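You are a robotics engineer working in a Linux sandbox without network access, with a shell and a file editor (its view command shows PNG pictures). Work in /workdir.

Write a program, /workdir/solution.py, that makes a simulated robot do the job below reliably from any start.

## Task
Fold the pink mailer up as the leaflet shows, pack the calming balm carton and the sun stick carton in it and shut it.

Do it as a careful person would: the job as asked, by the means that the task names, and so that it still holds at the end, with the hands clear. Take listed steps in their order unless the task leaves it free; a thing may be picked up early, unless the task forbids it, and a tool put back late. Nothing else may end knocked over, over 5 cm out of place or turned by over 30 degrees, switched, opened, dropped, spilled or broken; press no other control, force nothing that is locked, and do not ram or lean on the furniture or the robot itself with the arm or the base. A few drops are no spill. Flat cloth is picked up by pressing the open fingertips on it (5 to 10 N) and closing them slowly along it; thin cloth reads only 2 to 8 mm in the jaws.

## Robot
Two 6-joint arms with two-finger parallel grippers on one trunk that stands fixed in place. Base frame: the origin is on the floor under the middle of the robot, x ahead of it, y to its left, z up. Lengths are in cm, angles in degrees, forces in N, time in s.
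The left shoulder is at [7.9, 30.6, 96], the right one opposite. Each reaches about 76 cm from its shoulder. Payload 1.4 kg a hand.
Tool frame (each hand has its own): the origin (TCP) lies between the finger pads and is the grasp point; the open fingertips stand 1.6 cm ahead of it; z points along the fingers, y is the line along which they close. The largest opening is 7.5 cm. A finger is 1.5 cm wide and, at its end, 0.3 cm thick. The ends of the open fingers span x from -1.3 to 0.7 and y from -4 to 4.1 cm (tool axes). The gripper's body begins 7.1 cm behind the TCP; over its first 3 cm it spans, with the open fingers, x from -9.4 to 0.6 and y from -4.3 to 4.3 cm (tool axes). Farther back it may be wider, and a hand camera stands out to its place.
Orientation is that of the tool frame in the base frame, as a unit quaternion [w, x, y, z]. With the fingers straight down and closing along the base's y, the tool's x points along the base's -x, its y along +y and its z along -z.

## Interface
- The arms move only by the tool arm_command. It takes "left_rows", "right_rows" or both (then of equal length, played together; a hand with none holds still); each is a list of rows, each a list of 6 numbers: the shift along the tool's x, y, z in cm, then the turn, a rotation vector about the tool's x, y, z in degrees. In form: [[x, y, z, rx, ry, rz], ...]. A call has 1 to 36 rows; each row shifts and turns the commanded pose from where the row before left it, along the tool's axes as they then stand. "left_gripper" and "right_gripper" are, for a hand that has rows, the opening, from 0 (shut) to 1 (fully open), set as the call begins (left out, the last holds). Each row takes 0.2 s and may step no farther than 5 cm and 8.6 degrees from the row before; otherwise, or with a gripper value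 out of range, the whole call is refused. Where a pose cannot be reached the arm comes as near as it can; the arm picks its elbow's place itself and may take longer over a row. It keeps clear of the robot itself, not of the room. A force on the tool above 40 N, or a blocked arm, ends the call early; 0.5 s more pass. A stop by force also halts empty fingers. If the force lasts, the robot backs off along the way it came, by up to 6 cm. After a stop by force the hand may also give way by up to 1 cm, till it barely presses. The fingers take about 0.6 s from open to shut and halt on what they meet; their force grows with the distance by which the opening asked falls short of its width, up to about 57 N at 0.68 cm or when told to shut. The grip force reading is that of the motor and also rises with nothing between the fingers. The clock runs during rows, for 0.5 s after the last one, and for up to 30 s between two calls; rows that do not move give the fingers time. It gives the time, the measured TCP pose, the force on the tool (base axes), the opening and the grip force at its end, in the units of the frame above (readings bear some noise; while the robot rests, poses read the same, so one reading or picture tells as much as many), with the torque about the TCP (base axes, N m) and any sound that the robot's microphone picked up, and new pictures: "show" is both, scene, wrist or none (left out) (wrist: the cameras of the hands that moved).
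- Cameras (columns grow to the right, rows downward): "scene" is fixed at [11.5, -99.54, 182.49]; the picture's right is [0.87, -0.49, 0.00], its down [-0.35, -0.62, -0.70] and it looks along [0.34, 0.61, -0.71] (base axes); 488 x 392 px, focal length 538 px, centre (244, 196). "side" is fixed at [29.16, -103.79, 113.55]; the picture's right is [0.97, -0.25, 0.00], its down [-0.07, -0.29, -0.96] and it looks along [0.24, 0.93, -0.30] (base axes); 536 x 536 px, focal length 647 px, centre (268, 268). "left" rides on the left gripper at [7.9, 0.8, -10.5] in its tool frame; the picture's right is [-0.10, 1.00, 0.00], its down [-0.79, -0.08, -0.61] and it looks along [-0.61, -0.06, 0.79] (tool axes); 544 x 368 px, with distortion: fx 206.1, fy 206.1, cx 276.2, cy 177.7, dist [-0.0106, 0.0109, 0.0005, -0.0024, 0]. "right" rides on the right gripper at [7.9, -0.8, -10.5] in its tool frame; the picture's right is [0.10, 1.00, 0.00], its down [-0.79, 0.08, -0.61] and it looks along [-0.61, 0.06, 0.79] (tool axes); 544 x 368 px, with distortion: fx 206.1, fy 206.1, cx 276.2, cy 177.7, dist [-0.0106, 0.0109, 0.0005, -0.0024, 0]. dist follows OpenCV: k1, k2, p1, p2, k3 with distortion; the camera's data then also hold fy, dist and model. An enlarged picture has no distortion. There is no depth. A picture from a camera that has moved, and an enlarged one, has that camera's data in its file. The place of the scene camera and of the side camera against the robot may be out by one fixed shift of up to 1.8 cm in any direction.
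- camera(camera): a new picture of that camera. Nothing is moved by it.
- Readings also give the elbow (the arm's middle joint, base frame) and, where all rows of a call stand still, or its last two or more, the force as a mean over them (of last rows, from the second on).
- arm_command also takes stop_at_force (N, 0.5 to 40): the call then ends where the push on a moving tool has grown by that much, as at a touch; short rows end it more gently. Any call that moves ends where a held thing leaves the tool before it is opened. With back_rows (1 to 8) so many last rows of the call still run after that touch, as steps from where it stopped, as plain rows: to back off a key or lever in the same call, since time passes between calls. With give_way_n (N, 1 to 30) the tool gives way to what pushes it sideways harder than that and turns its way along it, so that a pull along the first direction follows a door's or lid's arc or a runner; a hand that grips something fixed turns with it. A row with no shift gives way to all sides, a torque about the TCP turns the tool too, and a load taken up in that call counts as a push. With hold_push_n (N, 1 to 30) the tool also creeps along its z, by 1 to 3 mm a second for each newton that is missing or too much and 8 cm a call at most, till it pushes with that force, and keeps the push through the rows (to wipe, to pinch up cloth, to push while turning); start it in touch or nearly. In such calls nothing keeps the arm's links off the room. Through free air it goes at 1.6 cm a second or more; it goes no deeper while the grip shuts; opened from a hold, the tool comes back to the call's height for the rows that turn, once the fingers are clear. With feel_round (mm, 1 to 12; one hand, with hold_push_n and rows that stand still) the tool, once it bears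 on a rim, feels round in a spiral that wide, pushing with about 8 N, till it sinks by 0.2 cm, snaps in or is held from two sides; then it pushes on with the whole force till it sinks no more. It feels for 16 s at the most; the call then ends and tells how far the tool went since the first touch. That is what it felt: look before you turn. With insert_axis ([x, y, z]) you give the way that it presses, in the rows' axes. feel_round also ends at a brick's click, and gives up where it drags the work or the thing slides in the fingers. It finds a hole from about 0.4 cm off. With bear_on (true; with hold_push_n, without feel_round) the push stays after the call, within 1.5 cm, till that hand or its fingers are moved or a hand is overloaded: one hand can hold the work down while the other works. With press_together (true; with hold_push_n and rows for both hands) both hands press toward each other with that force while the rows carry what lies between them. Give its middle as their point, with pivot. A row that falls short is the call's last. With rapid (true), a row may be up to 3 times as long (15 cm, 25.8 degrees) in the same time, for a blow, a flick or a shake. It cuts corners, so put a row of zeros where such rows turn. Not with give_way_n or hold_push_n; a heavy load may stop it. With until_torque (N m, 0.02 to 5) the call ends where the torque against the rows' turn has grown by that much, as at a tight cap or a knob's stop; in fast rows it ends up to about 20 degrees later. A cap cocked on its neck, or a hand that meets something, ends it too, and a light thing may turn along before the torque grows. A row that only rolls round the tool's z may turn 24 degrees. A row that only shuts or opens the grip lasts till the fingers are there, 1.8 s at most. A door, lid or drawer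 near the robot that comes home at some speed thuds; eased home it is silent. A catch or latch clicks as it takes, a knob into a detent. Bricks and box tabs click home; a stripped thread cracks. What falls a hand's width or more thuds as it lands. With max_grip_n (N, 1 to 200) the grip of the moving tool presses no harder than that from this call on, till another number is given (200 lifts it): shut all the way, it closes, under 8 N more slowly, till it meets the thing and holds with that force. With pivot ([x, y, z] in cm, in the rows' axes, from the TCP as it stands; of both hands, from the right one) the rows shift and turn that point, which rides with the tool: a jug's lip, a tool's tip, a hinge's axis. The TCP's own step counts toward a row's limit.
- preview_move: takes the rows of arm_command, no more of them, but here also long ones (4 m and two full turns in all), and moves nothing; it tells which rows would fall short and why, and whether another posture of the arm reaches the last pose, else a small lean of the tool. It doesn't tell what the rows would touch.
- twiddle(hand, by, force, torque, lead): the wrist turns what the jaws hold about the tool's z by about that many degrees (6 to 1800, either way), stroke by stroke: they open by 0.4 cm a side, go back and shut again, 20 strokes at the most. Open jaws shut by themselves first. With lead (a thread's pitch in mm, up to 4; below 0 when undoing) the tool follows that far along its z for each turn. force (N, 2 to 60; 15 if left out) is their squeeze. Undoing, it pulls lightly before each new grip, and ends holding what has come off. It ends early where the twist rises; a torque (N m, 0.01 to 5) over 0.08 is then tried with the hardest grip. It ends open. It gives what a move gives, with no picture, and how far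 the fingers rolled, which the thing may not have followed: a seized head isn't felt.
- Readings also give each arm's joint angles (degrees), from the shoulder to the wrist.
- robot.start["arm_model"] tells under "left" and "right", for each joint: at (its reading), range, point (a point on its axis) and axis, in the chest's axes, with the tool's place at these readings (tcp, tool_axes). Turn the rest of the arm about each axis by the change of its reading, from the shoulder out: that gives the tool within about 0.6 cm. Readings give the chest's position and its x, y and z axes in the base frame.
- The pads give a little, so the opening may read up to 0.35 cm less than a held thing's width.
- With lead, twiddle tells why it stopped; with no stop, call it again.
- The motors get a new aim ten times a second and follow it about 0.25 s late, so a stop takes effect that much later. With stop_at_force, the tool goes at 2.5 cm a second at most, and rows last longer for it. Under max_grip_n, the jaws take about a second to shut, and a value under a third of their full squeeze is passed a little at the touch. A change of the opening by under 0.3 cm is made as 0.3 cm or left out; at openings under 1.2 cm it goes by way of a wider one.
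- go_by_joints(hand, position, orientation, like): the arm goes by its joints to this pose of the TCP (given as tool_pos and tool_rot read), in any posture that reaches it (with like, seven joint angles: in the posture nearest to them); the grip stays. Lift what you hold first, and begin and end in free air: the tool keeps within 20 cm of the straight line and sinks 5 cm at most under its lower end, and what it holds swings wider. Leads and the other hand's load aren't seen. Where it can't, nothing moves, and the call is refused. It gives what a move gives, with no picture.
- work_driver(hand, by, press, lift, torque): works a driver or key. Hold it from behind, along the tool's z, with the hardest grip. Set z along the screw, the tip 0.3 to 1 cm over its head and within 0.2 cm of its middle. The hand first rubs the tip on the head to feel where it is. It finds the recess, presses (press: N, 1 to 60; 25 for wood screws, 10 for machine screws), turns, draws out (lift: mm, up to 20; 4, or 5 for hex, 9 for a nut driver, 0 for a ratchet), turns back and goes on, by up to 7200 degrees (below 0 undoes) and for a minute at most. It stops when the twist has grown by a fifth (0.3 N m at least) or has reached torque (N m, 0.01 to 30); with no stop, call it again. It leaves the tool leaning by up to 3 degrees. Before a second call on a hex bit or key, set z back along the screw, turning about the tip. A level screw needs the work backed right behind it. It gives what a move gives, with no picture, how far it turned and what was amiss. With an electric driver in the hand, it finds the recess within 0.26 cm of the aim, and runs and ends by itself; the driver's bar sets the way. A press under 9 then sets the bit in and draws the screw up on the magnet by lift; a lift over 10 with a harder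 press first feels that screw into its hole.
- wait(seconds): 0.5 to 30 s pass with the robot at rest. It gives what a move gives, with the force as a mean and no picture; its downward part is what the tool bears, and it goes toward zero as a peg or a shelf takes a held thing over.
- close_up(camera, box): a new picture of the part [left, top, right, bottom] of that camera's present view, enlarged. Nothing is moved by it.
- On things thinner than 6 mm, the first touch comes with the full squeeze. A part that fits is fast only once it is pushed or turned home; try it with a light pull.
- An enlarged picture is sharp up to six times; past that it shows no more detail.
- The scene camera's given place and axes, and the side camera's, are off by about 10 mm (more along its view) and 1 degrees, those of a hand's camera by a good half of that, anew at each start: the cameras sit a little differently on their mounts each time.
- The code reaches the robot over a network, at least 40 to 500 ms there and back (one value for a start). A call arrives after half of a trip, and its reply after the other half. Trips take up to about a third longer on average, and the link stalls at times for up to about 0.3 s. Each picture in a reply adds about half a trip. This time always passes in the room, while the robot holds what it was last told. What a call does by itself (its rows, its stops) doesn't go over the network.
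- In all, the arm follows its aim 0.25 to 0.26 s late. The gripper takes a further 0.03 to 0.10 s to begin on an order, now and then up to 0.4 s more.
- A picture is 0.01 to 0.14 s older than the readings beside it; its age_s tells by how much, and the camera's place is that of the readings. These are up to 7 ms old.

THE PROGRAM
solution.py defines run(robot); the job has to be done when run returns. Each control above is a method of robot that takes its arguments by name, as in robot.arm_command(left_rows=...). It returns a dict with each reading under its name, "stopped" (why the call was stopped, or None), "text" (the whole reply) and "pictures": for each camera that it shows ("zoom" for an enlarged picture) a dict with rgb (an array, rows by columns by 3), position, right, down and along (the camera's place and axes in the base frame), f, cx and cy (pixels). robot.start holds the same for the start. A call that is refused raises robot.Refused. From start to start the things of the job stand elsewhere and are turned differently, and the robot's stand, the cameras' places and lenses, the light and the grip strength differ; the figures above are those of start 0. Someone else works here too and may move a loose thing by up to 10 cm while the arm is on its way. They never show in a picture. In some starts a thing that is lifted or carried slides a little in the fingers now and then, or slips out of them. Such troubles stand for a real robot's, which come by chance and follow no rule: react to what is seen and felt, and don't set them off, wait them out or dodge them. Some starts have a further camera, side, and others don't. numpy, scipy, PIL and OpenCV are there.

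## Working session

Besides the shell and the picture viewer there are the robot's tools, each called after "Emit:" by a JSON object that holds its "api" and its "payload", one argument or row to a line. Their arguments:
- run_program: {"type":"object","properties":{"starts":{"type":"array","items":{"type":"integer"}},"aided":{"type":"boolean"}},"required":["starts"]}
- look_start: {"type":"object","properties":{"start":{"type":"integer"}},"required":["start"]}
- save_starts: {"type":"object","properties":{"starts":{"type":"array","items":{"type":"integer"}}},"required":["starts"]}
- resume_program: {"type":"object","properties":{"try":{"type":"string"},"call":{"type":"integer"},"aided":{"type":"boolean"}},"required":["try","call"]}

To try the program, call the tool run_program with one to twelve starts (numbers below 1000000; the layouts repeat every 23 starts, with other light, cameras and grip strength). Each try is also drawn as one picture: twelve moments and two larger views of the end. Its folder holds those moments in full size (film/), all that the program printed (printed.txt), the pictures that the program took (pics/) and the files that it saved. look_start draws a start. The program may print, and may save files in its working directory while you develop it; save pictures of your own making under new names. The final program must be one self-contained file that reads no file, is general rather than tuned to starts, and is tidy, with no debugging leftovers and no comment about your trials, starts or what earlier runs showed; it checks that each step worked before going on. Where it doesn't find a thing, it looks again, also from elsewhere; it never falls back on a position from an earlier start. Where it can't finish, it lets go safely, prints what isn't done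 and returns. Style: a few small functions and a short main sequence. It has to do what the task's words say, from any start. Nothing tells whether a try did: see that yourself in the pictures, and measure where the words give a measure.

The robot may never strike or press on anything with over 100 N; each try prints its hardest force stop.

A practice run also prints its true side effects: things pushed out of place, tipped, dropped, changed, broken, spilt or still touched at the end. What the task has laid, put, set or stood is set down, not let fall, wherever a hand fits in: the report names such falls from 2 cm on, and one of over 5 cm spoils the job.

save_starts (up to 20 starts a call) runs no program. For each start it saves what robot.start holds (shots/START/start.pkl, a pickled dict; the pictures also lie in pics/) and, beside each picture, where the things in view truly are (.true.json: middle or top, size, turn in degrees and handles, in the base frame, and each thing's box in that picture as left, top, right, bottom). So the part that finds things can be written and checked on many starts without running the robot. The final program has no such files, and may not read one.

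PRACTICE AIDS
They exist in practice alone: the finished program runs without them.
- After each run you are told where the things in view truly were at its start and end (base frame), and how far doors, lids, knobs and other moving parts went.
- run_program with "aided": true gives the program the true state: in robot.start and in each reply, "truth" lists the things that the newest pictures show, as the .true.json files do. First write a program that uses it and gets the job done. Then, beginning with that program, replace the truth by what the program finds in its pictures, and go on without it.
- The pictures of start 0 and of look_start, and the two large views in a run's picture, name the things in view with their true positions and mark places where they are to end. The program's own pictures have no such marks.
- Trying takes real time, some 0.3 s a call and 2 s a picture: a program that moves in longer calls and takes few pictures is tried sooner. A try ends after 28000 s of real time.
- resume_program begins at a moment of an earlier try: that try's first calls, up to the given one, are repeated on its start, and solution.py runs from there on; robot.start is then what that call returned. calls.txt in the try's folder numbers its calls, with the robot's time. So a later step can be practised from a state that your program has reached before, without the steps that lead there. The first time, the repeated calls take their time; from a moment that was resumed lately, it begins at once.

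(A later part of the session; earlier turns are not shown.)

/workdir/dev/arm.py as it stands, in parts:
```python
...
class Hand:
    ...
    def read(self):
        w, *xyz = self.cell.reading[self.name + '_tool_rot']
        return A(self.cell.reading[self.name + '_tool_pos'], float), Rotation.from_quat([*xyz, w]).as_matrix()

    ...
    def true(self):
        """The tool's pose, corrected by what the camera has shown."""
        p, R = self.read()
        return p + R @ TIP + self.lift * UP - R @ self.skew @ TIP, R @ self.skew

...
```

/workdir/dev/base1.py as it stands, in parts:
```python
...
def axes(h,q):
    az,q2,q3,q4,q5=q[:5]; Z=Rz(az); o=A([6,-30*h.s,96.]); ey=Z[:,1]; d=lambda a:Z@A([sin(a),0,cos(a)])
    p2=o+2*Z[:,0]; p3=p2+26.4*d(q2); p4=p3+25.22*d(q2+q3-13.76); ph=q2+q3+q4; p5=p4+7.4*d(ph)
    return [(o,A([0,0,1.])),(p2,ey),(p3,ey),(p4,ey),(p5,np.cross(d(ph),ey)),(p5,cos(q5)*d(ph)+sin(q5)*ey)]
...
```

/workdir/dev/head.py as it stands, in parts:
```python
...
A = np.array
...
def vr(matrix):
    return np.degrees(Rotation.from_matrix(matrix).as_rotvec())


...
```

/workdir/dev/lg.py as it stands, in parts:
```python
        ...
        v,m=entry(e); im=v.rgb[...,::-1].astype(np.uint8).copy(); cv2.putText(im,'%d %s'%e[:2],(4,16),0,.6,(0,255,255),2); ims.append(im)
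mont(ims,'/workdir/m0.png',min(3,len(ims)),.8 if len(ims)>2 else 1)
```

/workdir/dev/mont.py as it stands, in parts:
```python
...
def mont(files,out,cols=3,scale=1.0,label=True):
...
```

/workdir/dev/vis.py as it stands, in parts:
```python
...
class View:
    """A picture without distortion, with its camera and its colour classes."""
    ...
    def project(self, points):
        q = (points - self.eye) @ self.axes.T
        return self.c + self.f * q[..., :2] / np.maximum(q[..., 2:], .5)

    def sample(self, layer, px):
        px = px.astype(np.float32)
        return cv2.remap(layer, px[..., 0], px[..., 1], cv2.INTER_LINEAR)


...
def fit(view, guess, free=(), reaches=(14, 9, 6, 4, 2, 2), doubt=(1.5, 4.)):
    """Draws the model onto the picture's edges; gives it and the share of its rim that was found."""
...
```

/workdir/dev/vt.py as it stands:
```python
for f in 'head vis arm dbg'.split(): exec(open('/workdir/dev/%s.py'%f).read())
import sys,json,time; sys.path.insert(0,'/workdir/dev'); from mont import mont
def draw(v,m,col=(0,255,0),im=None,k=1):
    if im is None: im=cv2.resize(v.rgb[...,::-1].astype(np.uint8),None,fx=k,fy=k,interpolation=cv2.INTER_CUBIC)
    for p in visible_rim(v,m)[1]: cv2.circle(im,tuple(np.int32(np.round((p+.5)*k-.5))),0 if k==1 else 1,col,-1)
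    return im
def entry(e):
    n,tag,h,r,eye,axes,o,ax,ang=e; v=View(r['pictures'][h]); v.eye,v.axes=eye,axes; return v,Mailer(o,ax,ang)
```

Emit:
{"api": "run_program", "payload": {
  "starts": [9],
  "aided": true
}}

```text
start 9: the program ran to its end; ended at 300 s after 242 calls; force stops 0; side effects: care box front is still touched; picture: runs/047_start9/film.png
truly, at the start (base frame, cm): pink mailer middle [45.9, 5.0, 74.1], turned -170.0 degrees; calming balm carton middle [26.7, 29.9, 74.9], turned -114.0 degrees; pink mailer inside top [46.0, 4.6, 74.3], turned -170.0 degrees; sun stick carton middle [32.4, -22.4, 74.9], turned -153.0 degrees; pink mailer right lid wing middle [39.0, -13.9, 74.1], turned to 0.0 degrees (shut 90.0, open 0.0); pink mailer right back ear middle [36.6, -5.4, 74.1], turned to 0.0 degrees (shut 90.0, open 0.0); pink mailer right front ear middle [33.6, 11.7, 74.1], turned to -0.0 degrees (shut 90.0, open 0.0); pink mailer right wall top middle [30.7, 2.4, 74.1], turned to 0.0 degrees (shut 90.0, open 0.0); pink mailer right inner wall middle [27.3, 1.8, 74.1], turned to 0.0 degrees (shut 90.0, open 0.0); pink mailer right outer wall middle [34.1, 3.0, 74.1], turned to -0.0 degrees (shut 90.0, open 0.0); pink mailer lid middle [48.9, -12.2, 74.1], turned to -0.0 degrees (shut 90.0, open 0.0); pink mailer back wall middle [47.4, -3.7, 74.1], turned to -0.0 degrees (shut 90.0, open 0.0); pink mailer front wall middle [44.4, 13.7, 74.1], turned to 0.0 degrees (shut 90.0, open 0.0); pink mailer tuck flap middle [50.3, -20.3, 74.1], turned to -0.0 degrees (shut 90.0, open 0.0); pink mailer left lid wing middle [58.8, -10.5, 74.1], turned to 0.0 degrees (shut 90.0, open 0.0); pink mailer left front ear middle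 [55.3, 15.5, 74.1], turned to -0.0 degrees (shut 90.0, open 0.0)
truly, at the end (base frame, cm): pink mailer middle [43.2, 0.0, 74.2], turned -89.0 degrees; calming balm carton middle [30.0, 48.4, 74.9], turned -91.0 degrees; pink mailer inside top [43.6, 0.0, 74.3], turned -89.0 degrees; sun stick carton middle [29.9, -47.9, 74.9], turned -91.0 degrees; pink mailer front wall middle [37.3, -0.1, 77.3], turned to 85.4 degrees (shut 90.0, open 0.0); pink mailer right front ear middle [37.5, -11.1, 77.2], turned to -0.0 degrees (shut 90.0, open 0.0); pink mailer left front ear middle [39.6, 8.4, 77.4], turned to 90.6 degrees (shut 90.0, open 0.0); pink mailer right outer wall middle [43.5, -12.0, 74.2], turned to 0.0 degrees (shut 90.0, open 0.0); pink mailer left inner wall middle [42.8, 18.9, 74.2], turned to 0.1 degrees (shut 90.0, open 0.0); pink mailer left wall top middle [42.9, 15.5, 74.2], turned to 0.3 degrees (shut 90.0, open 0.0); pink mailer right wall top middle [43.5, -15.5, 74.2], turned to 0.1 degrees (shut 90.0, open 0.0); pink mailer back wall middle [52.0, 0.2, 74.1], turned to -0.0 degrees (shut 90.0, open 0.0); pink mailer left outer wall middle [42.9, 12.0, 74.2], turned to 0.0 degrees (shut 90.0, open 0.0); pink mailer right back ear middle [52.1, -10.8, 74.2], turned to 0.1 degrees (shut 90.0, open 0.0); pink mailer right inner wall middle [43.6, -18.9, 74.2], turned to 0.0 degrees (shut 90.0, open 0.0); pink mailer left back ear middle [51.6, 11.2, 74.2], turned to 1.3 degrees (shut 90.0, open 0.0)
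truly, parts that move: pink mailer right lid wing turns from 90 (shut) to 0 (open) degrees: 0 at the start, 0 to 0 on the way, 0 at the end; pink mailer right back ear turns from 90 (shut) to 0 (open) degrees: 0 at the start, 0 to 0.1 on the way, 0.1 at the end; pink mailer right front ear turns from 90 (shut) to 0 (open) degrees: -0 at the start, -0 to -0 on the way, -0 at the end; pink mailer right wall top turns from 90 (shut) to 0 (open) degrees: 0 at the start, 0 to 0.1 on the way, 0.1 at the end; pink mailer right inner wall turns from 90 (shut) to 0 (open) degrees: 0 at the start, 0 to 0.1 on the way, 0 at the end; pink mailer right outer wall turns from 90 (shut) to 0 (open) degrees: -0 at the start, -0 to 0.3 on the way, 0 at the end; pink mailer lid turns from 90 (shut) to 0 (open) degrees: -0 at the start, -0.1 to -0 on the way, 0 at the end; pink mailer back wall turns from 90 (shut) to 0 (open) degrees: -0 at the start, -0.1 to 1.1 on the way, -0 at the end
  2.4] off [-0.8  1.6  3. ]
# 
152 rest r [17.50 -2.8 4.75] read [18.  -2.6  5. ] F [-1 -2  0] q0.8 # 
157  t=194 F=37.5 # M47.3,3.9 y-166 t0 
resume 157
grip 0.25
168 held r [2.21 -6.5 6.46] read [ 2.5 -6.2  6.3] F [ 1 -3 16] q0.8 # F=82
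resume 168
  !! 170  ["left (row 7: the arm can't take that pose from this posture; short by 0.4 cm and 0.0 degrees)"]
  !! 172  ["left (row 2: the arm can't take that pose from this posture; short by 0.6 cm and 2.0 degrees)"]
174 e90 l [8.95 0.8 3.28] read [8.6 1.6 2.2] F [-1 -1 -1] q0.7 # 
176 e160 l [6.07 4.7 3.68] read [5.6 5.3 2.6] F [ 1 -1  0] q0.9 # 
178 rest l [12.61 -1.1 10.10] read [12.6 -0.1  9.1] F [ 0  2 -1] q0.8 # 
183 e90 l [9.63 -2.6 2.08] read [ 9.1 -2.7  2.3] F [ 1 -2  0] q0.7 # lFE=75
185 e160 l [5.89 -4.5 1.32] read [ 5.4 -4.9  1.7] F [0 1 0] q0.7 # lFE=172
187 rest l [13.02 -0.4 8.12] read [12.7 -0.4  8.5] F [ 0 -2  0] q0.9 # lFE=91
  !! 188  ["left (row 10: the arm can't take that pose from this posture; short by 1.4 cm and 1.0 degrees)"]
  !! 189  ['left (row 13: the arm is stretched; short by 0.5 cm and 0.0 degrees)']
190 nudged l [9.74 12.3 0.14] read [ 7.6 11.8  0.6] F [5 0 3] q0.9 # M44.9,0.5 y-91 t0 lG=0
193 after l [19.16 0.6 8.06] read [18.5  1.2  8.5] F [ 1  2 -1] q0.8 # M44.8,0.6 y-90 t0 lBE=0
197  t=259 F=81.6 lFE=90.6 # 
resume 197
201 lifted l [23.97 -2.4 1.25] read [23.8 -4.9  0.8] F [0 0 0] q0.5 # M41.4,-2.0 y-88 t3 F=85 B=1 lBE=2 lO=2
204 under l [19.64 -2.0 0.35] read [19.5 -3.4  0.5] F [6 0 4] q0.3 # M42.1,-1.7 y-90 t0 F=90 B=-0 lBE=1 lO=0
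204 not adopted q0.32
209 a3 l [9.95 0.1 11.55] read [ 9.5 -1.2 11.6] F [-1  1 -1] q0.8 # M43.2,-0.1 y-89 t0 F=86
     want [ 9.7 -1.  11.7] off [1.8 1.2 1.2]
213 p1 l [6.36 -1.5 11.71] read [ 6.5 -1.3 11.6] F [ 1 -1  0] q0.8 # 
     want [ 6.7 -1.  11.7] off [1.7 1.5 1.3]
217 p3 l [4.29 -1.1 9.10] read [ 4.3 -1.3  9.1] F [0 0 0] q0.7 # 
     want [ 4.3 -1.   9.7] off [1.3 1.9 2.3]
221 p5 l [3.31 -0.9 6.60] read [ 3.5 -1.2  6.7] F [ 1 -1  0] q0.7 # 
     want [ 3.3 -1.   7.1] off [0.6 2.1 2.7]
224 p7 l [4.02 -0.9 4.26] read [ 4.2 -0.9  4.5] F [ 0  2 -1] q0.6 # 
     want [ 3.8 -1.   4.5] off [0.2 2.1 2.6]
227 p9 l [5.80 -0.7 2.39] read [ 5.8 -0.8  2.5] F [ 2 -1  0] q0.7 # 
     want [ 5.5 -1.   2.4] off [-0.2  2.   2.4]
229 pinch l [7.93 -2.1 0.98] read [ 7.8 -2.2  1.1] F [0 0 0] q0.8 # lFE=92
0.91
235 pinched t=294 F=85.8 lFE=92.3 # 
0.25
238 done l [16.95 -6.2 12.96] read [16.7 -6.6 12.7] F [ 0 -1  0] q0.7 # lFE=91
242  t=299 F=85.4 lFE=90.6 #
```

```bash
head -c 3300 /workdir/runs/047_start9/printed.txt | tail -c 3100
```

```text
'-0.6,3.6:1'] rest 2
F 13 at -0.07 -0.34 [17. -3.  7.] ['6.1,0.8:9', '5.6,2.3:24'] rest 10
59 under l [11.35 -2.1 0.95] read [11.1 -2.1  0.8] F [3 0 0] q0.6 # F=13
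70 f6 l [1.96 -2.1 4.25] read [ 1.8 -2.4  4. ] F [ 1 -1  0] q0.8 # F=45
     want [ 2.1 -2.5  4.4] off [ 0.2  0.3 -0.1]
72 rest l [17.92 -3.0 4.58] read [18.  -2.7  4.7] F [0 0 0] q0.6 # F=38
resume 73
  !! 74  ['right(row 4: joint 4 at its end (1 is at the shoulder); short by 1.6 cm and 2.0 degrees)']
  !! 76  ['left (row 3: the arm would meet the other arm; short by 1.3 cm and 0.0 degrees)']
  !! 78  ['left (row 1: the arm would meet the other arm; short by 1.0 cm and 0.0 degrees)']
  !! 79  ['left (row 1: the arm would meet the other arm; short by 0.7 cm and 0.0 degrees)']
  !! 80  ['left (row 1: the arm would meet the other arm; short by 0.7 cm and 1.0 degrees)']
  !! 81  ['left (row 1: the arm would meet the other arm; short by 0.8 cm and 1.0 degrees)']
  !! 82  ['left (row 1: the arm would meet the other arm; short by 0.7 cm and 1.0 degrees)']
  !! 83  ['left (row 1: the arm would meet the other arm; short by 0.7 cm and 1.0 degrees)']
  !! 84  ['left (row 1: the arm would meet the other arm; short by 0.6 cm and 1.0 degrees)']
press 36 8
  !! 85  ['right(row 1: joint 4 at its end (1 is at the shoulder); short by 0.9 cm and 1.0 degrees)']
  !! 87  ['right(row 28: the arm would meet the other arm; short by 0.3 cm and 0.0 degrees)']
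  !! 89  ['right(row 1: the arm would meet the other arm; short by 0.9 cm and 1.0 degrees)']
  !! 91  ['right(row 1: the arm would meet the other arm; short by 0.8 cm and 1.0 degrees)']
  !! 93  ['right(row 1: the arm would meet the other arm; short by 1.4 cm and 2.0 degrees)']
T 11 at -6.32 0.28 [12. -3. -6.] ['-0.7,0.3:0', '-0.7,0.3:0'] rest 0
  !! 95  ['right(row 1: the arm would meet the other arm; short by 2.4 cm and 2.0 degrees)']
  !! 97  ['right(row 31: the arm would meet the other arm; short by 0.5 cm and 1.0 degrees)']
  !! 99  ['right(row 1: the arm would meet the other arm; short by 0.9 cm and 2.0 degrees)']
  !! 101  ['right(row 1: the arm would meet the other arm; short by 1.0 cm and 1.0 degrees)']
  !! 103  ['right(row 1: the arm would meet the other arm; short by 1.5 cm and 2.0 degrees)']
T 13 at -5.27 0.25 [16.  0. -1.] ['0.4,0.3:0', '0.4,0.3:0'] rest 0
  !! 105  ['left (row 1: the arm would meet the other arm; short by 1.9 cm and 4.0 degrees)']
press 14 21
  !! 112  ['right(row 2: joint 4 at its end (1 is at the shoulder); short by 0.7 cm and 2.0 degrees)']
  !! 114  ['right(row 3: joint 4 at its end (1 is at the shoulder); short by 1.2 cm and 1.0 degrees)']
115 under r [14.37 -3.2 4.53] read [14.4 -3.1  4.5] F [0 1 0] q0.8 # 
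  !! 116  ['right(row 7: joint 4 at its end (1 is at the shoulder); short by 1.5 cm and 2.0 degrees)']
117 l1 r [22.87 -3.3 4.16] read [23.  -2.8  3.9] F [0 1 0] q0.7 # 
120 l2 r [8.10 -2.6 6.40] read [ 8.1 -2.6  6.4] F [1 1 0] q0.8 # 
128 b2 r [4.57 -2.4 5.49] read [ 4.6 -2.5  5.5] F [0 0 0] q0.8 # 
     want [ 5.  -2.5  5.8] off [ 0.8  0.6 -0.1]
132 b4 r [2.64 -2.7 4.61] read [ 2.5 -2.7  4.5] F [0 0 0] q0.8 # 
```

```bash
cd /workdir && head -12 runs/047_start9/printed.txt | cut -c1-150; head -12 runs/046_start9/printed.txt | cut -c1-150 | tail -5; cat > dev/t.py <<'E'
exec(open('/workdir/dev/vt.py').read())
for run,ns in (('046_start9',range(24,48)),('047_start9',range(28,60))):
    LG=pickle.load(open('/workdir/runs/%s/log.pkl'%run,'rb'))
    for e in LG:
        if e[0] in ns and e[2]=='left':
            v,g=entry(e); m,q=fit(v,g,doubt=(1,2)); r=e[3]
            print(run[:3],e[0],'F=%.0f'%e[8]['front'],'fit-guess',(m.origin-g.origin)@g.axes,vr(g.axes.T@m.axes),'q%.2f'%q,'origin',g.origin,'eye z %.2f'%v.eye[2])
E
python3 dev/t.py
```

```text
left mount [-0. -0.  0.] skew [ 1.1 -2.4 -2.7] lift 0.24 q0.86
right mount [-0.  -0.6 -0.7] skew [ 2.4 -1.  -0.8] lift 0.31 q0.83
3.53
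4.12
press 17 19
F 11 at -0.03 -0.16 [12. -2.  6.] ['6.1,1.1:9', '-0.6,3.6:1'] rest 2
F 13 at -0.07 -0.34 [17. -3.  7.] ['6.1,0.8:9', '5.6,2.3:24'] rest 10
59 under l [11.35 -2.1 0.95] read [11.1 -2.1  0.8] F [3 0 0] q0.6 # F=13
70 f6 l [1.96 -2.1 4.25] read [ 1.8 -2.4  4. ] F [ 1 -1  0] q0.8 # F=45
     want [ 2.1 -2.5  4.4] off [ 0.2  0.3 -0.1]
72 rest l [17.92 -3.0 4.58] read [18.  -2.7  4.7] F [0 0 0] q0.6 # F=38
resume 73
press 18 21
F 8 at -0.05 -0.18 [9. 0. 4.] ['6.0,1.6:15', '-0.1,4.5:11'] rest 11
F 11 at -0.37 -0.03 [13. -2.  4.] ['5.1,1.9:30', '1.5,4.1:75'] rest 36
51 under l [10.84 -2.3 0.99] read [10.7 -2.2  0.8] F [ 1  2 -1] q0.6 # 
57 f3 l [6.91 -2.3 5.40] read [ 6.8 -2.5  5.5] F [ 3  2 -2] q0.8 # F=78
046 29 F=-0 fit-guess [ 0.  -0.1 -0.1] [-0.7  0.2  0. ] q0.83 origin [45.9  5.2 74. ] eye z 88.00
046 31 F=-0 fit-guess [0.1 0.4 0.1] [ 0.5 -0.  -0. ] q0.70 origin [45.8  5.2 74. ] eye z 86.47
046 33 F=15 fit-guess [0.  0.3 0.1] [ 0.6  0.5 -0.2] q0.71 origin [45.8  5.2 74. ] eye z 88.17
046 35 F=11 fit-guess [-0.3 -0.  -0.1] [0.2 0.7 0.6] q0.85 origin [45.8  5.2 74. ] eye z 90.87
046 37 F=11 fit-guess [-0.3 -0.1 -0. ] [ 0.   0.2 -0.1] q0.81 origin [45.8  5.2 74. ] eye z 94.50
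046 39 F=11 fit-guess [-0.2 -0.2 -0.1] [-0.   0.3  0.1] q0.77 origin [45.8  5.2 74. ] eye z 88.51
046 41 F=11 fit-guess [0.1 0.6 0.1] [ 0.6  0.2 -0.1] q0.66 origin [45.9  5.4 74. ] eye z 86.55
046 43 F=30 fit-guess [0.1 0.6 0.1] [ 0.6  0.1 -0.2] q0.74 origin [45.9  5.4 74. ] eye z 88.58
046 45 F=76 fit-guess [0.1 0.5 0. ] [0.4 0.4 0.1] q0.82 origin [45.9  5.4 74. ] eye z 90.58
046 47 F=36 fit-guess [-0.   0.1 -0. ] [0.2 0.2 0.1] q0.78 origin [45.9  5.4 74. ] eye z 94.60
047 37 F=0 fit-guess [ 0.1  0.1 -0.2] [-0.5  0.5  0. ] q0.85 origin [45.9  5.3 74. ] eye z 88.29
047 39 F=-0 fit-guess [0.1 0.4 0.2] [ 0.4 -0.3  0.2] q0.76 origin [45.8  5.2 74. ] eye z 86.64
047 41 F=10 fit-guess [-0.3  1.3  0.2] [0.4 0.2 2.6] q0.74 origin [45.8  5.2 74. ] eye z 87.81
047 43 F=2 fit-guess [-0.5  0.9 -0. ] [0.1 0.3 3.4] q0.86 origin [45.8  5.2 74. ] eye z 89.78
047 45 F=2 fit-guess [-0.6  0.6  0.1] [-0.1 -0.   2.7] q0.86 origin [45.8  5.2 74. ] eye z 94.59
047 47 F=2 fit-guess [-0.4  0.7  0. ] [-0.2  0.   2.8] q0.83 origin [45.8  5.2 74. ] eye z 88.56
047 49 F=2 fit-guess [0.1 0.7 0.1] [-0.6 -0.2  0. ] q0.82 origin [46.3  4.6 74. ] eye z 86.61
047 51 F=10 fit-guess [-0.1  1.3  0.2] [0.6 0.4 1.8] q0.76 origin [46.3  4.6 74. ] eye z 87.50
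047 53 F=24 fit-guess [-0.   1.3  0.2] [0.5 0.3 1.5] q0.70 origin [46.3  4.6 74. ] eye z 88.99
047 55 F=10 fit-guess [-0.4  0.7  0. ] [ 0.  -0.   1.9] q0.79 origin [46.3  4.6 74. ] eye z 94.62
047 57 F=10 fit-guess [-0.6  1.3 -0.2] [ 0.8 -1.9  3. ] q0.61 origin [46.3  4.6 74. ] eye z 81.90
047 59 F=13 fit-guess [-0.   0.2 -0.2] [-0.2  0.2  0.3] q0.60 origin [47.3  3.4 74. ] eye z 81.17
```

```bash
cd /workdir
cat > dev/t.py <<'E'
exec(open('/workdir/dev/vt.py').read())
rows=[];ims=[]
def ortho(v,z=74):
    g=np.stack(np.meshgrid(np.arange(90,5,-.5),np.arange(80,-80,-.5),indexing='ij'),-1); p=np.dstack([g,np.full(g.shape[:2],z)])
    return v.sample(v.rgb,v.project(p))[...,::-1].astype(np.uint8)
for s in range(26):
    st=pickle.load(open('/workdir/shots/%d/start.pkl'%s,'rb'))
    o=[]
    for cam in ('left','right','scene'):
        v=View(st['pictures'][cam]); j=json.load(open('/workdir/shots/%d/pics/000_%s.true.json'%(s,cam))); j=j if isinstance(j,list) else j['things']
        for t in j:
            if 'carton' in t['name'] and 'goal' not in t['name']:
                l,tp,r,b=t['box']; px=v.project(A(t['centre'])); 
                if not(5<px[0]<v.red.shape[1]-5 and 5<px[1]<v.red.shape[0]-5): continue
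                sl=np.s_[max(int(px[1])-8,0):int(px[1])+8,max(int(px[0])-8,0):int(px[0])+8]; red=v.red[sl].ravel(); k=np.argsort(red); k=k[:len(k)//4] if 'balm' in t['name'] else k[-len(k)//4:]
                rows.append((t['name'][0],cam,np.median(red[k]),np.median(v.blue[sl].ravel()[k]),np.median(v.bright[sl].ravel()[k])))
        wood=(v.blue<-.3)&(v.red>.1)&(v.bright>60); rows.append(('w',cam,*np.percentile(v.red[wood],[50,99]),np.percentile(v.blue[wood],1)))
        if cam=='scene' and s<24: ims.append(cv2.putText(ortho(v),str(s),(3,14),0,.5,(0,255,255)))
np.set_printoptions(precision=2)
for n in 'csw':
    for cam in ('left','right','scene'):
        d=A([r[2:] for r in rows if r[:2]==(n,cam)])
        if len(d): print(n,cam,len(d),*np.percentile(d,[0,10,50,90,100],axis=0).T)
mont(ims,'/workdir/m0.png',4,.9)
print([ (s,pickle.load(open('/workdir/shots/%d/start.pkl'%s,'rb'))['left_tool_pos'],pickle.load(open('/workdir/shots/%d/start.pkl'%s,'rb'))['right_tool_pos']) for s in (1,2,5,20)])
E
python3 dev/t.py
```

```text
Traceback (most recent call last):
  File "/workdir/dev/t.py", line 13, in <module>
    l,tp,r,b=t['box']; px=v.project(A(t['centre']));
             ~^^^^^^^
KeyError: 'box'
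```

View /workdir/m0.png

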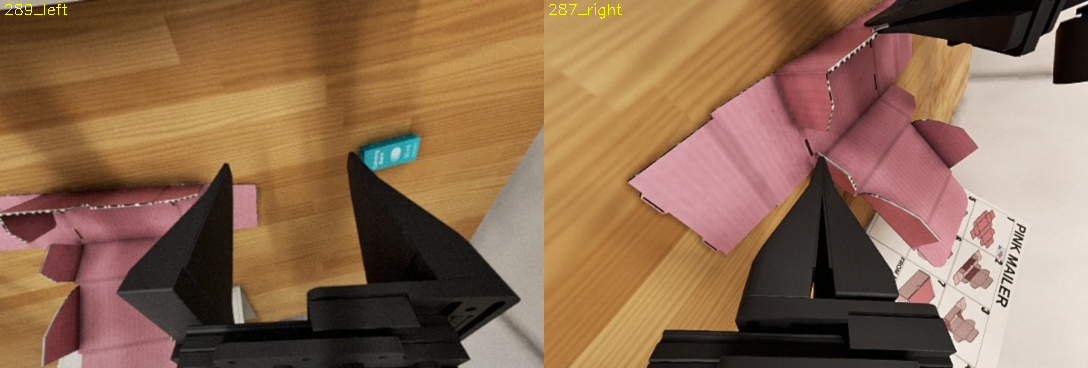

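```bash
cd /workdir; cat dev/b.sh dev/head.py dev/vis.py
```

```text
cd /workdir; cat dev/head.py dev/vis.py dev/arm.py dev/dbg.py dev/ops.py dev/$1 > solution.py; python3 -c "exec(open('solution.py').read())"
import cv2
import numpy as np
from numpy.linalg import norm
from scipy.spatial.transform import Rotation

A = np.array
TABLE = 74.
UP = A([0, 0, 1.])


def sin(a):
    return np.sin(np.radians(a))


def cos(a):
    return np.cos(np.radians(a))


def rv(vector):
    """Rotation matrix of a rotation vector in degrees."""
    return Rotation.from_rotvec(np.radians(vector)).as_matrix()


def vr(matrix):
    return np.degrees(Rotation.from_matrix(matrix).as_rotvec())


def Rz(a):
    return rv([0, 0, a])


def heading(axes):
    return np.degrees(np.arctan2(axes[1, 0], axes[0, 0]))


def wrap(a, period=360):
    return (a + period / 2) % period - period / 2


class Trouble(Exception):
    """A step that did not work."""


# ---------------------------------------------------------------- the blank
# Mailer frame: origin on the table under the base's middle, x to its right, y toward the lid.
HALF = 0.15                                             # half the board's thickness


def both_halves(half):
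    return half + [(-x, y) for x, y in half[::-1]]


def blank_panels():
    """name: (parent, a point on the crease, direction away from it, outline as it lies flat)"""
    panels = {
        'base': (None, (0, 0), (0, 1), both_halves([(8.83, -5.65), (8.83, 5.65)])),
        'front': ('base', (0, -5.65), (0, -1), both_halves(
            [(8.48, -5.65), (8.48, -11.85), (1.05, -11.85), (.85, -11.25), (.35, -10.85)])),
        'back': ('base', (0, 5.65), (0, 1), both_halves([(8.48, 5.65), (8.48, 11.95)])),
        'lid': ('back', (0, 11.95), (0, 1), both_halves([(7.72, 11.95), (7.72, 22.91)])),
        'tuck': ('lid', (0, 22.91), (0, 1), both_halves(
            [(7.2, 22.91), (7.2, 26.25), (6.9, 27.4), (6.05, 28.25), (4.9, 28.55)]))}
    ear = [(8.48, 6), (13.35, 6), (13.7, 6.35), (13.7, 10.2), (11.15, 11.6), (8.48, 11.75)]
    tab = [(21.85, 1.8), (22.15, 1.95), (22.15, 4.05), (21.85, 4.2), (21.85, 5.13), (15.82, 5.42)]
    for side, s in (('right ', 1), ('left ', -1)):
        for name, parent, x, outline in (
                ('wing', 'lid', 7.72, [(7.72, 12.25), (9.2, 12.65), (10.2, 13.3), (11.3, 14.4),
                                       (13.05, 16.9), (13.05, 20.4), (7.72, 22.25)]),
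                ('back ear', 'back', 8.48, ear),
                ('front ear', 'front', 8.48, [(x, -y) for x, y in ear]),
                ('outer', 'base', 8.83, [(8.83, -5.83), (15.13, -5.83), (15.13, 5.83), (8.83, 5.83)]),
                ('top', side + 'outer', 15.13, [(15.13, -5.42), (15.82, -5.42), (15.82, 5.42), (15.13, 5.42)]),
                ('inner', side + 'top', 15.82, tab + [(x, -y) for x, y in tab[::-1]])):
            panels[side + name] = (parent, (s * x, 0), (s, 0), [(s * u, v) for u, v in outline])
    return panels


PANELS = blank_panels()
NAMES = list(PANELS)
SLOTS = [[(s * 7.92, e * 1.8), (s * 8.4, e * 1.8), (s * 8.4, e * 4.17), (s * 7.92, e * 4.17)]
         for s in (1, -1) for e in (1, -1)]


def panel_at(xy, chart=[]):
    """Index of the panel at these points of the flat blank, -1 beside it."""
    if not chart:
        chart.append(np.full((1200, 1200), -1, np.int16))
        for i, outline in [*enumerate(p[3] for p in PANELS.values()), *((-1, s) for s in SLOTS)]:
            cv2.fillPoly(chart[0], [np.int32(np.round((A(outline) + 30) * 20))], i)
    cell = np.clip(np.round((xy + 30) * 20), 0, 1199).astype(int)
    return chart[0][cell[..., 1], cell[..., 0]]


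def rim_points():
    """Points along all outlines: place, outward direction, panel, panel beyond it (or -1)."""
    found = []
    for i, outline in [*enumerate(p[3] for p in PANELS.values()), *((0, s) for s in SLOTS)]:
        for a, b in zip(A(outline), np.roll(outline, -1, 0)):
            length = norm(b - a)
            out = A([b[1] - a[1], a[0] - b[0]]) / length
            for t in (np.arange(round(length / .5)) + .5) / max(round(length / .5), 1):
                p = a + t * (b - a)
                out = out if panel_at(p - .1 * out) == i else -out
                found.append([*p, *out, i, panel_at(p + .1 * out)])
    found = A(found)
    return found[:, :2], found[:, 2:4], found[:, 4].astype(int), found[:, 5].astype(int)


RIM, RIM_OUT, RIM_OF, RIM_NEXT = rim_points()


def carries(a, b):
    return b is not None and (a == b or carries(a, PANELS[b][0]))


CARRIES = {a: A([carries(a, b) for b in NAMES]) for a in NAMES}


class Mailer:
    """Pose of the base and angle of each crease."""

    def __init__(self, origin, axes, angles=()):
        self.origin, self.axes = A(origin, float), A(axes)
        self.angles = {**dict.fromkeys(NAMES, 0.), **dict(angles)}

    def bent(self, angles=()):
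        return Mailer(self.origin, self.axes, {**self.angles, **dict(angles)})

    def frames(self):
        """Per panel: the rotation and shift that take its flat mid-plane into the room."""
        turn, shift = [self.axes], [self.origin + HALF * self.axes[:, 2]]
        for name in NAMES[1:]:
            parent, at, (u, v), _ = PANELS[name]
            k, at, c, s = NAMES.index(parent), A([*at, 0]), cos(self.angles[name]), sin(self.angles[name])
            bend = A([[v * v + c * u * u, 0, -s * u], [0, u * u + c * v * v, -s * v], [s * u, s * v, c]])
            turn.append(turn[k] @ bend)
            shift.append(shift[k] + turn[k] @ (at - bend @ at))
        return A(turn), A(shift)


# ---------------------------------------------------------------- pictures
class View:
    """A picture without distortion, with its camera and its colour classes."""

    def __init__(self, picture):
        rgb, self.f, self.c = picture['rgb'], picture['f'], A([picture['cx'], picture['cy']])
        self.eye = A(picture['position'], float)
        self.axes = A([picture['right'], picture['down'], picture['along']])
        if picture.get('dist') is not None:
            lens = A([[self.f, 0, self.c[0]], [0, picture['fy'], self.c[1]], [0, 0, 1]])
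            ideal = A([[self.f, 0, self.c[0]], [0, self.f, self.c[1]], [0, 0, 1]])
            rgb = cv2.undistort(rgb, lens, A(picture['dist']), None, ideal)
        self.rgb = cv2.GaussianBlur(rgb.astype(np.float32), (0, 0), .7)
        r, g, b = np.log(self.rgb + 8).transpose(2, 0, 1)
        self.red, self.blue, self.bright = r - g, b - g, self.rgb.max(2)
        self.known = cv2.dilate(np.uint8(self.bright > 55), np.ones((5, 5)))
        self.known = cv2.erode(self.known, np.ones((9, 9)), borderValue=0).astype(np.float32)
        ramp = lambda v, a, b: np.clip((v - a) / (b - a), 0, 1)
        self.pink = ramp(self.red, .12, .22) * ramp(self.blue, -.3, -.08) * ramp(self.bright, 45, 70)
        self.colour = np.dstack([.6 * r, 1.5 * self.red, 1.5 * self.blue])

    def project(self, points):
        q = (points - self.eye) @ self.axes.T
        return self.c + self.f * q[..., :2] / np.maximum(q[..., 2:], .5)

    def sample(self, layer, px):
        px = px.astype(np.float32)
        return cv2.remap(layer, px[..., 0], px[..., 1], cv2.INTER_LINEAR)


def visible_rim(view, mailer):
    """The mailer's edges that the camera can see: points, pixels, outward pixel directions, panels."""
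    turn, shift = mailer.frames()
    eye = np.einsum('kij,ki->kj', turn, view.eye - shift)
    face = np.sign(eye[:, 2])
    pts = np.einsum('nij,nj->ni', turn[RIM_OF][:, :, :2], RIM) + shift[RIM_OF]
    out = np.einsum('nij,nj->ni', turn[RIM_OF][:, :, :2], RIM_OUT)
    up = turn[RIM_OF][:, :, 2] * face[RIM_OF, None]
    along, ray, cut = np.cross(up, out), pts - view.eye, RIM_NEXT < 0
    across = np.cross(ray, along)
    across *= np.sign((across * out).sum(1, keepdims=True)) / norm(across, axis=1, keepdims=True)
    pts = pts + HALF * np.where(cut[:, None], up, across)
    keep = cut | ((face[RIM_OF] != face[RIM_NEXT]) & (face[RIM_OF] < 0))
    keep &= (np.abs((up * ray).sum(1)) > .12 * norm(ray, axis=1)) & (ray @ view.axes[2] > 2)
    pts, along, across, of, nxt = pts[keep], along[keep], across[keep], RIM_OF[keep], RIM_NEXT[keep]
    local = np.einsum('kij,nki->nkj', turn, pts[:, None] - shift)
    t = (eye[:, 2] - HALF * face) / (eye[:, 2] - local[..., 2] + 1e-9)
    hit = panel_at(eye[:, :2] + np.clip(t, 0, 1)[..., None] * (local[..., :2] - eye[:, :2]))
    own = (of[:, None] == np.arange(len(NAMES))) | (nxt[:, None] == np.arange(len(NAMES)))
    hidden = ((t > 0) & (t < .99) & (hit == np.arange(len(NAMES))) & ~own).any(1)
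    px = view.project(pts)
    normal = (view.project(pts + .1 * along) - px) @ A([[0, 1], [-1, 0]])
    normal *= np.sign((normal * (view.project(pts + .1 * across) - px)).sum(1, keepdims=True))
    normal /= norm(normal, axis=1, keepdims=True) + 1e-9
    keep = ~hidden & (view.sample(view.known, px[None])[0] > .9)
    return pts[keep], px[keep], normal[keep], of[keep]


def edge_strength(view, px, normal, reach):
    """How much each offset along the normals looks like the end of a pink face."""
    line = px[:, None] + np.arange(-reach - 2, reach + 3)[:, None] * normal[:, None]
    colour, pink, known = (view.sample(v, line) for v in (view.colour, view.pink, view.known))
    step = norm(colour[:, 3:-1] - colour[:, 1:-3], axis=2) + .5 * (pink[:, 1:-3] - pink[:, 3:-1])
    return np.clip(step, 0, None) * pink[:, :-4] * known[:, 2:-2]


def fit(view, guess, free=(), reaches=(14, 9, 6, 4, 2, 2), doubt=(1.5, 4.)):
    """Draws the model onto the picture's edges; gives it and the share of its rim that was found."""
    m, moved = guess.bent(), np.zeros(6 + len(free))
    prior = 1 / A([doubt[0]] * 3 + [np.radians(doubt[1])] * 3 + [np.radians(12)] * len(free)) ** 2
    for reach in np.repeat(reaches, 2):
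        pts, px, normal, of = visible_rim(view, m)
        if len(pts) < 20:
            return guess, 0.
        offsets = np.arange(-reach - 1, reach + 2)
        strength = edge_strength(view, px, normal, reach + 1)
        best = 1 + (strength * np.exp(-.5 * (offsets / reach) ** 2))[:, 1:-1].argmax(1)
        lo, top, hi = (strength[np.arange(len(pts)), best + k] for k in (-1, 0, 1))
        miss = offsets[best] + np.clip(.5 * (hi - lo) / np.maximum(2 * top - lo - hi, 1e-3), -.5, .5)
        q = (pts - view.eye) @ view.axes.T
        grad = np.c_[normal, -(normal * q[:, :2]).sum(1) / q[:, 2]] * (view.f / q[:, 2:]) @ view.axes
        columns = [grad, np.cross(pts - m.origin, grad)]
        turn, shift = m.frames()
        for name in free:
            k, (_, at, (u, v), _) = NAMES.index(name), PANELS[name]
            lever = np.cross(pts - shift[k] - turn[k] @ [*at, 0], grad)
            columns.append((lever @ (turn[k] @ [v, -u, 0]) * CARRIES[name][of])[:, None])
        J, step = np.hstack(columns), np.zeros(len(moved))
        for _ in range(4):
            w = np.clip(top / .5, 0, 1) ** 2 / (1 + ((miss - J @ step) / (.3 + reach / 4)) ** 2) ** 2 / 4
            step = np.linalg.solve(J.T * w @ J + np.diag(prior), J.T * w @ miss - prior * moved)
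        moved += step
        m = Mailer(m.origin + step[:3], rv(np.degrees(step[3:6])) @ m.axes, m.angles)
        for name, d in zip(free, np.degrees(step[6:])):
            m.angles[name] += d
    return m, np.mean((top > .15) & (np.abs(miss) < 1.3))


def fingertips(view, expected):
    """Pixels of the tips of the open fingers, which stand dark against the table."""
    found = []
    for u, v in expected:
        cols, rows = np.meshgrid(np.arange(u - 40, u + 40, .25), np.arange(v - 40, v + 50, .25))
        patch = view.sample(view.bright, np.dstack([cols, rows]))
        dark, light = np.percentile(patch, [5, 70])
        _, blobs = cv2.connectedComponents(np.uint8(patch < .6 * dark + .4 * light))
        finger = blobs == np.bincount(blobs[-1], minlength=2)[1:].argmax() + 1
        if not finger.any() or finger[0].any():
            return None
        top = np.flatnonzero(finger.any(1))[0]
        found.append([cols[top:top + 16][finger[top:top + 16]].mean(), rows[top, 0]])
    return A(found)


def eye_from_tips(view, tips, pixels):
    """Where the camera must be to see these points at these pixels."""
    rays = np.c_[(pixels - view.c) / view.f, np.ones(len(tips))] @ view.axes
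    across = [np.eye(3) - np.outer(r, r) / (r @ r) for r in rays]
    return np.linalg.solve(sum(across), sum(a @ t for a, t in zip(across, tips)))
```

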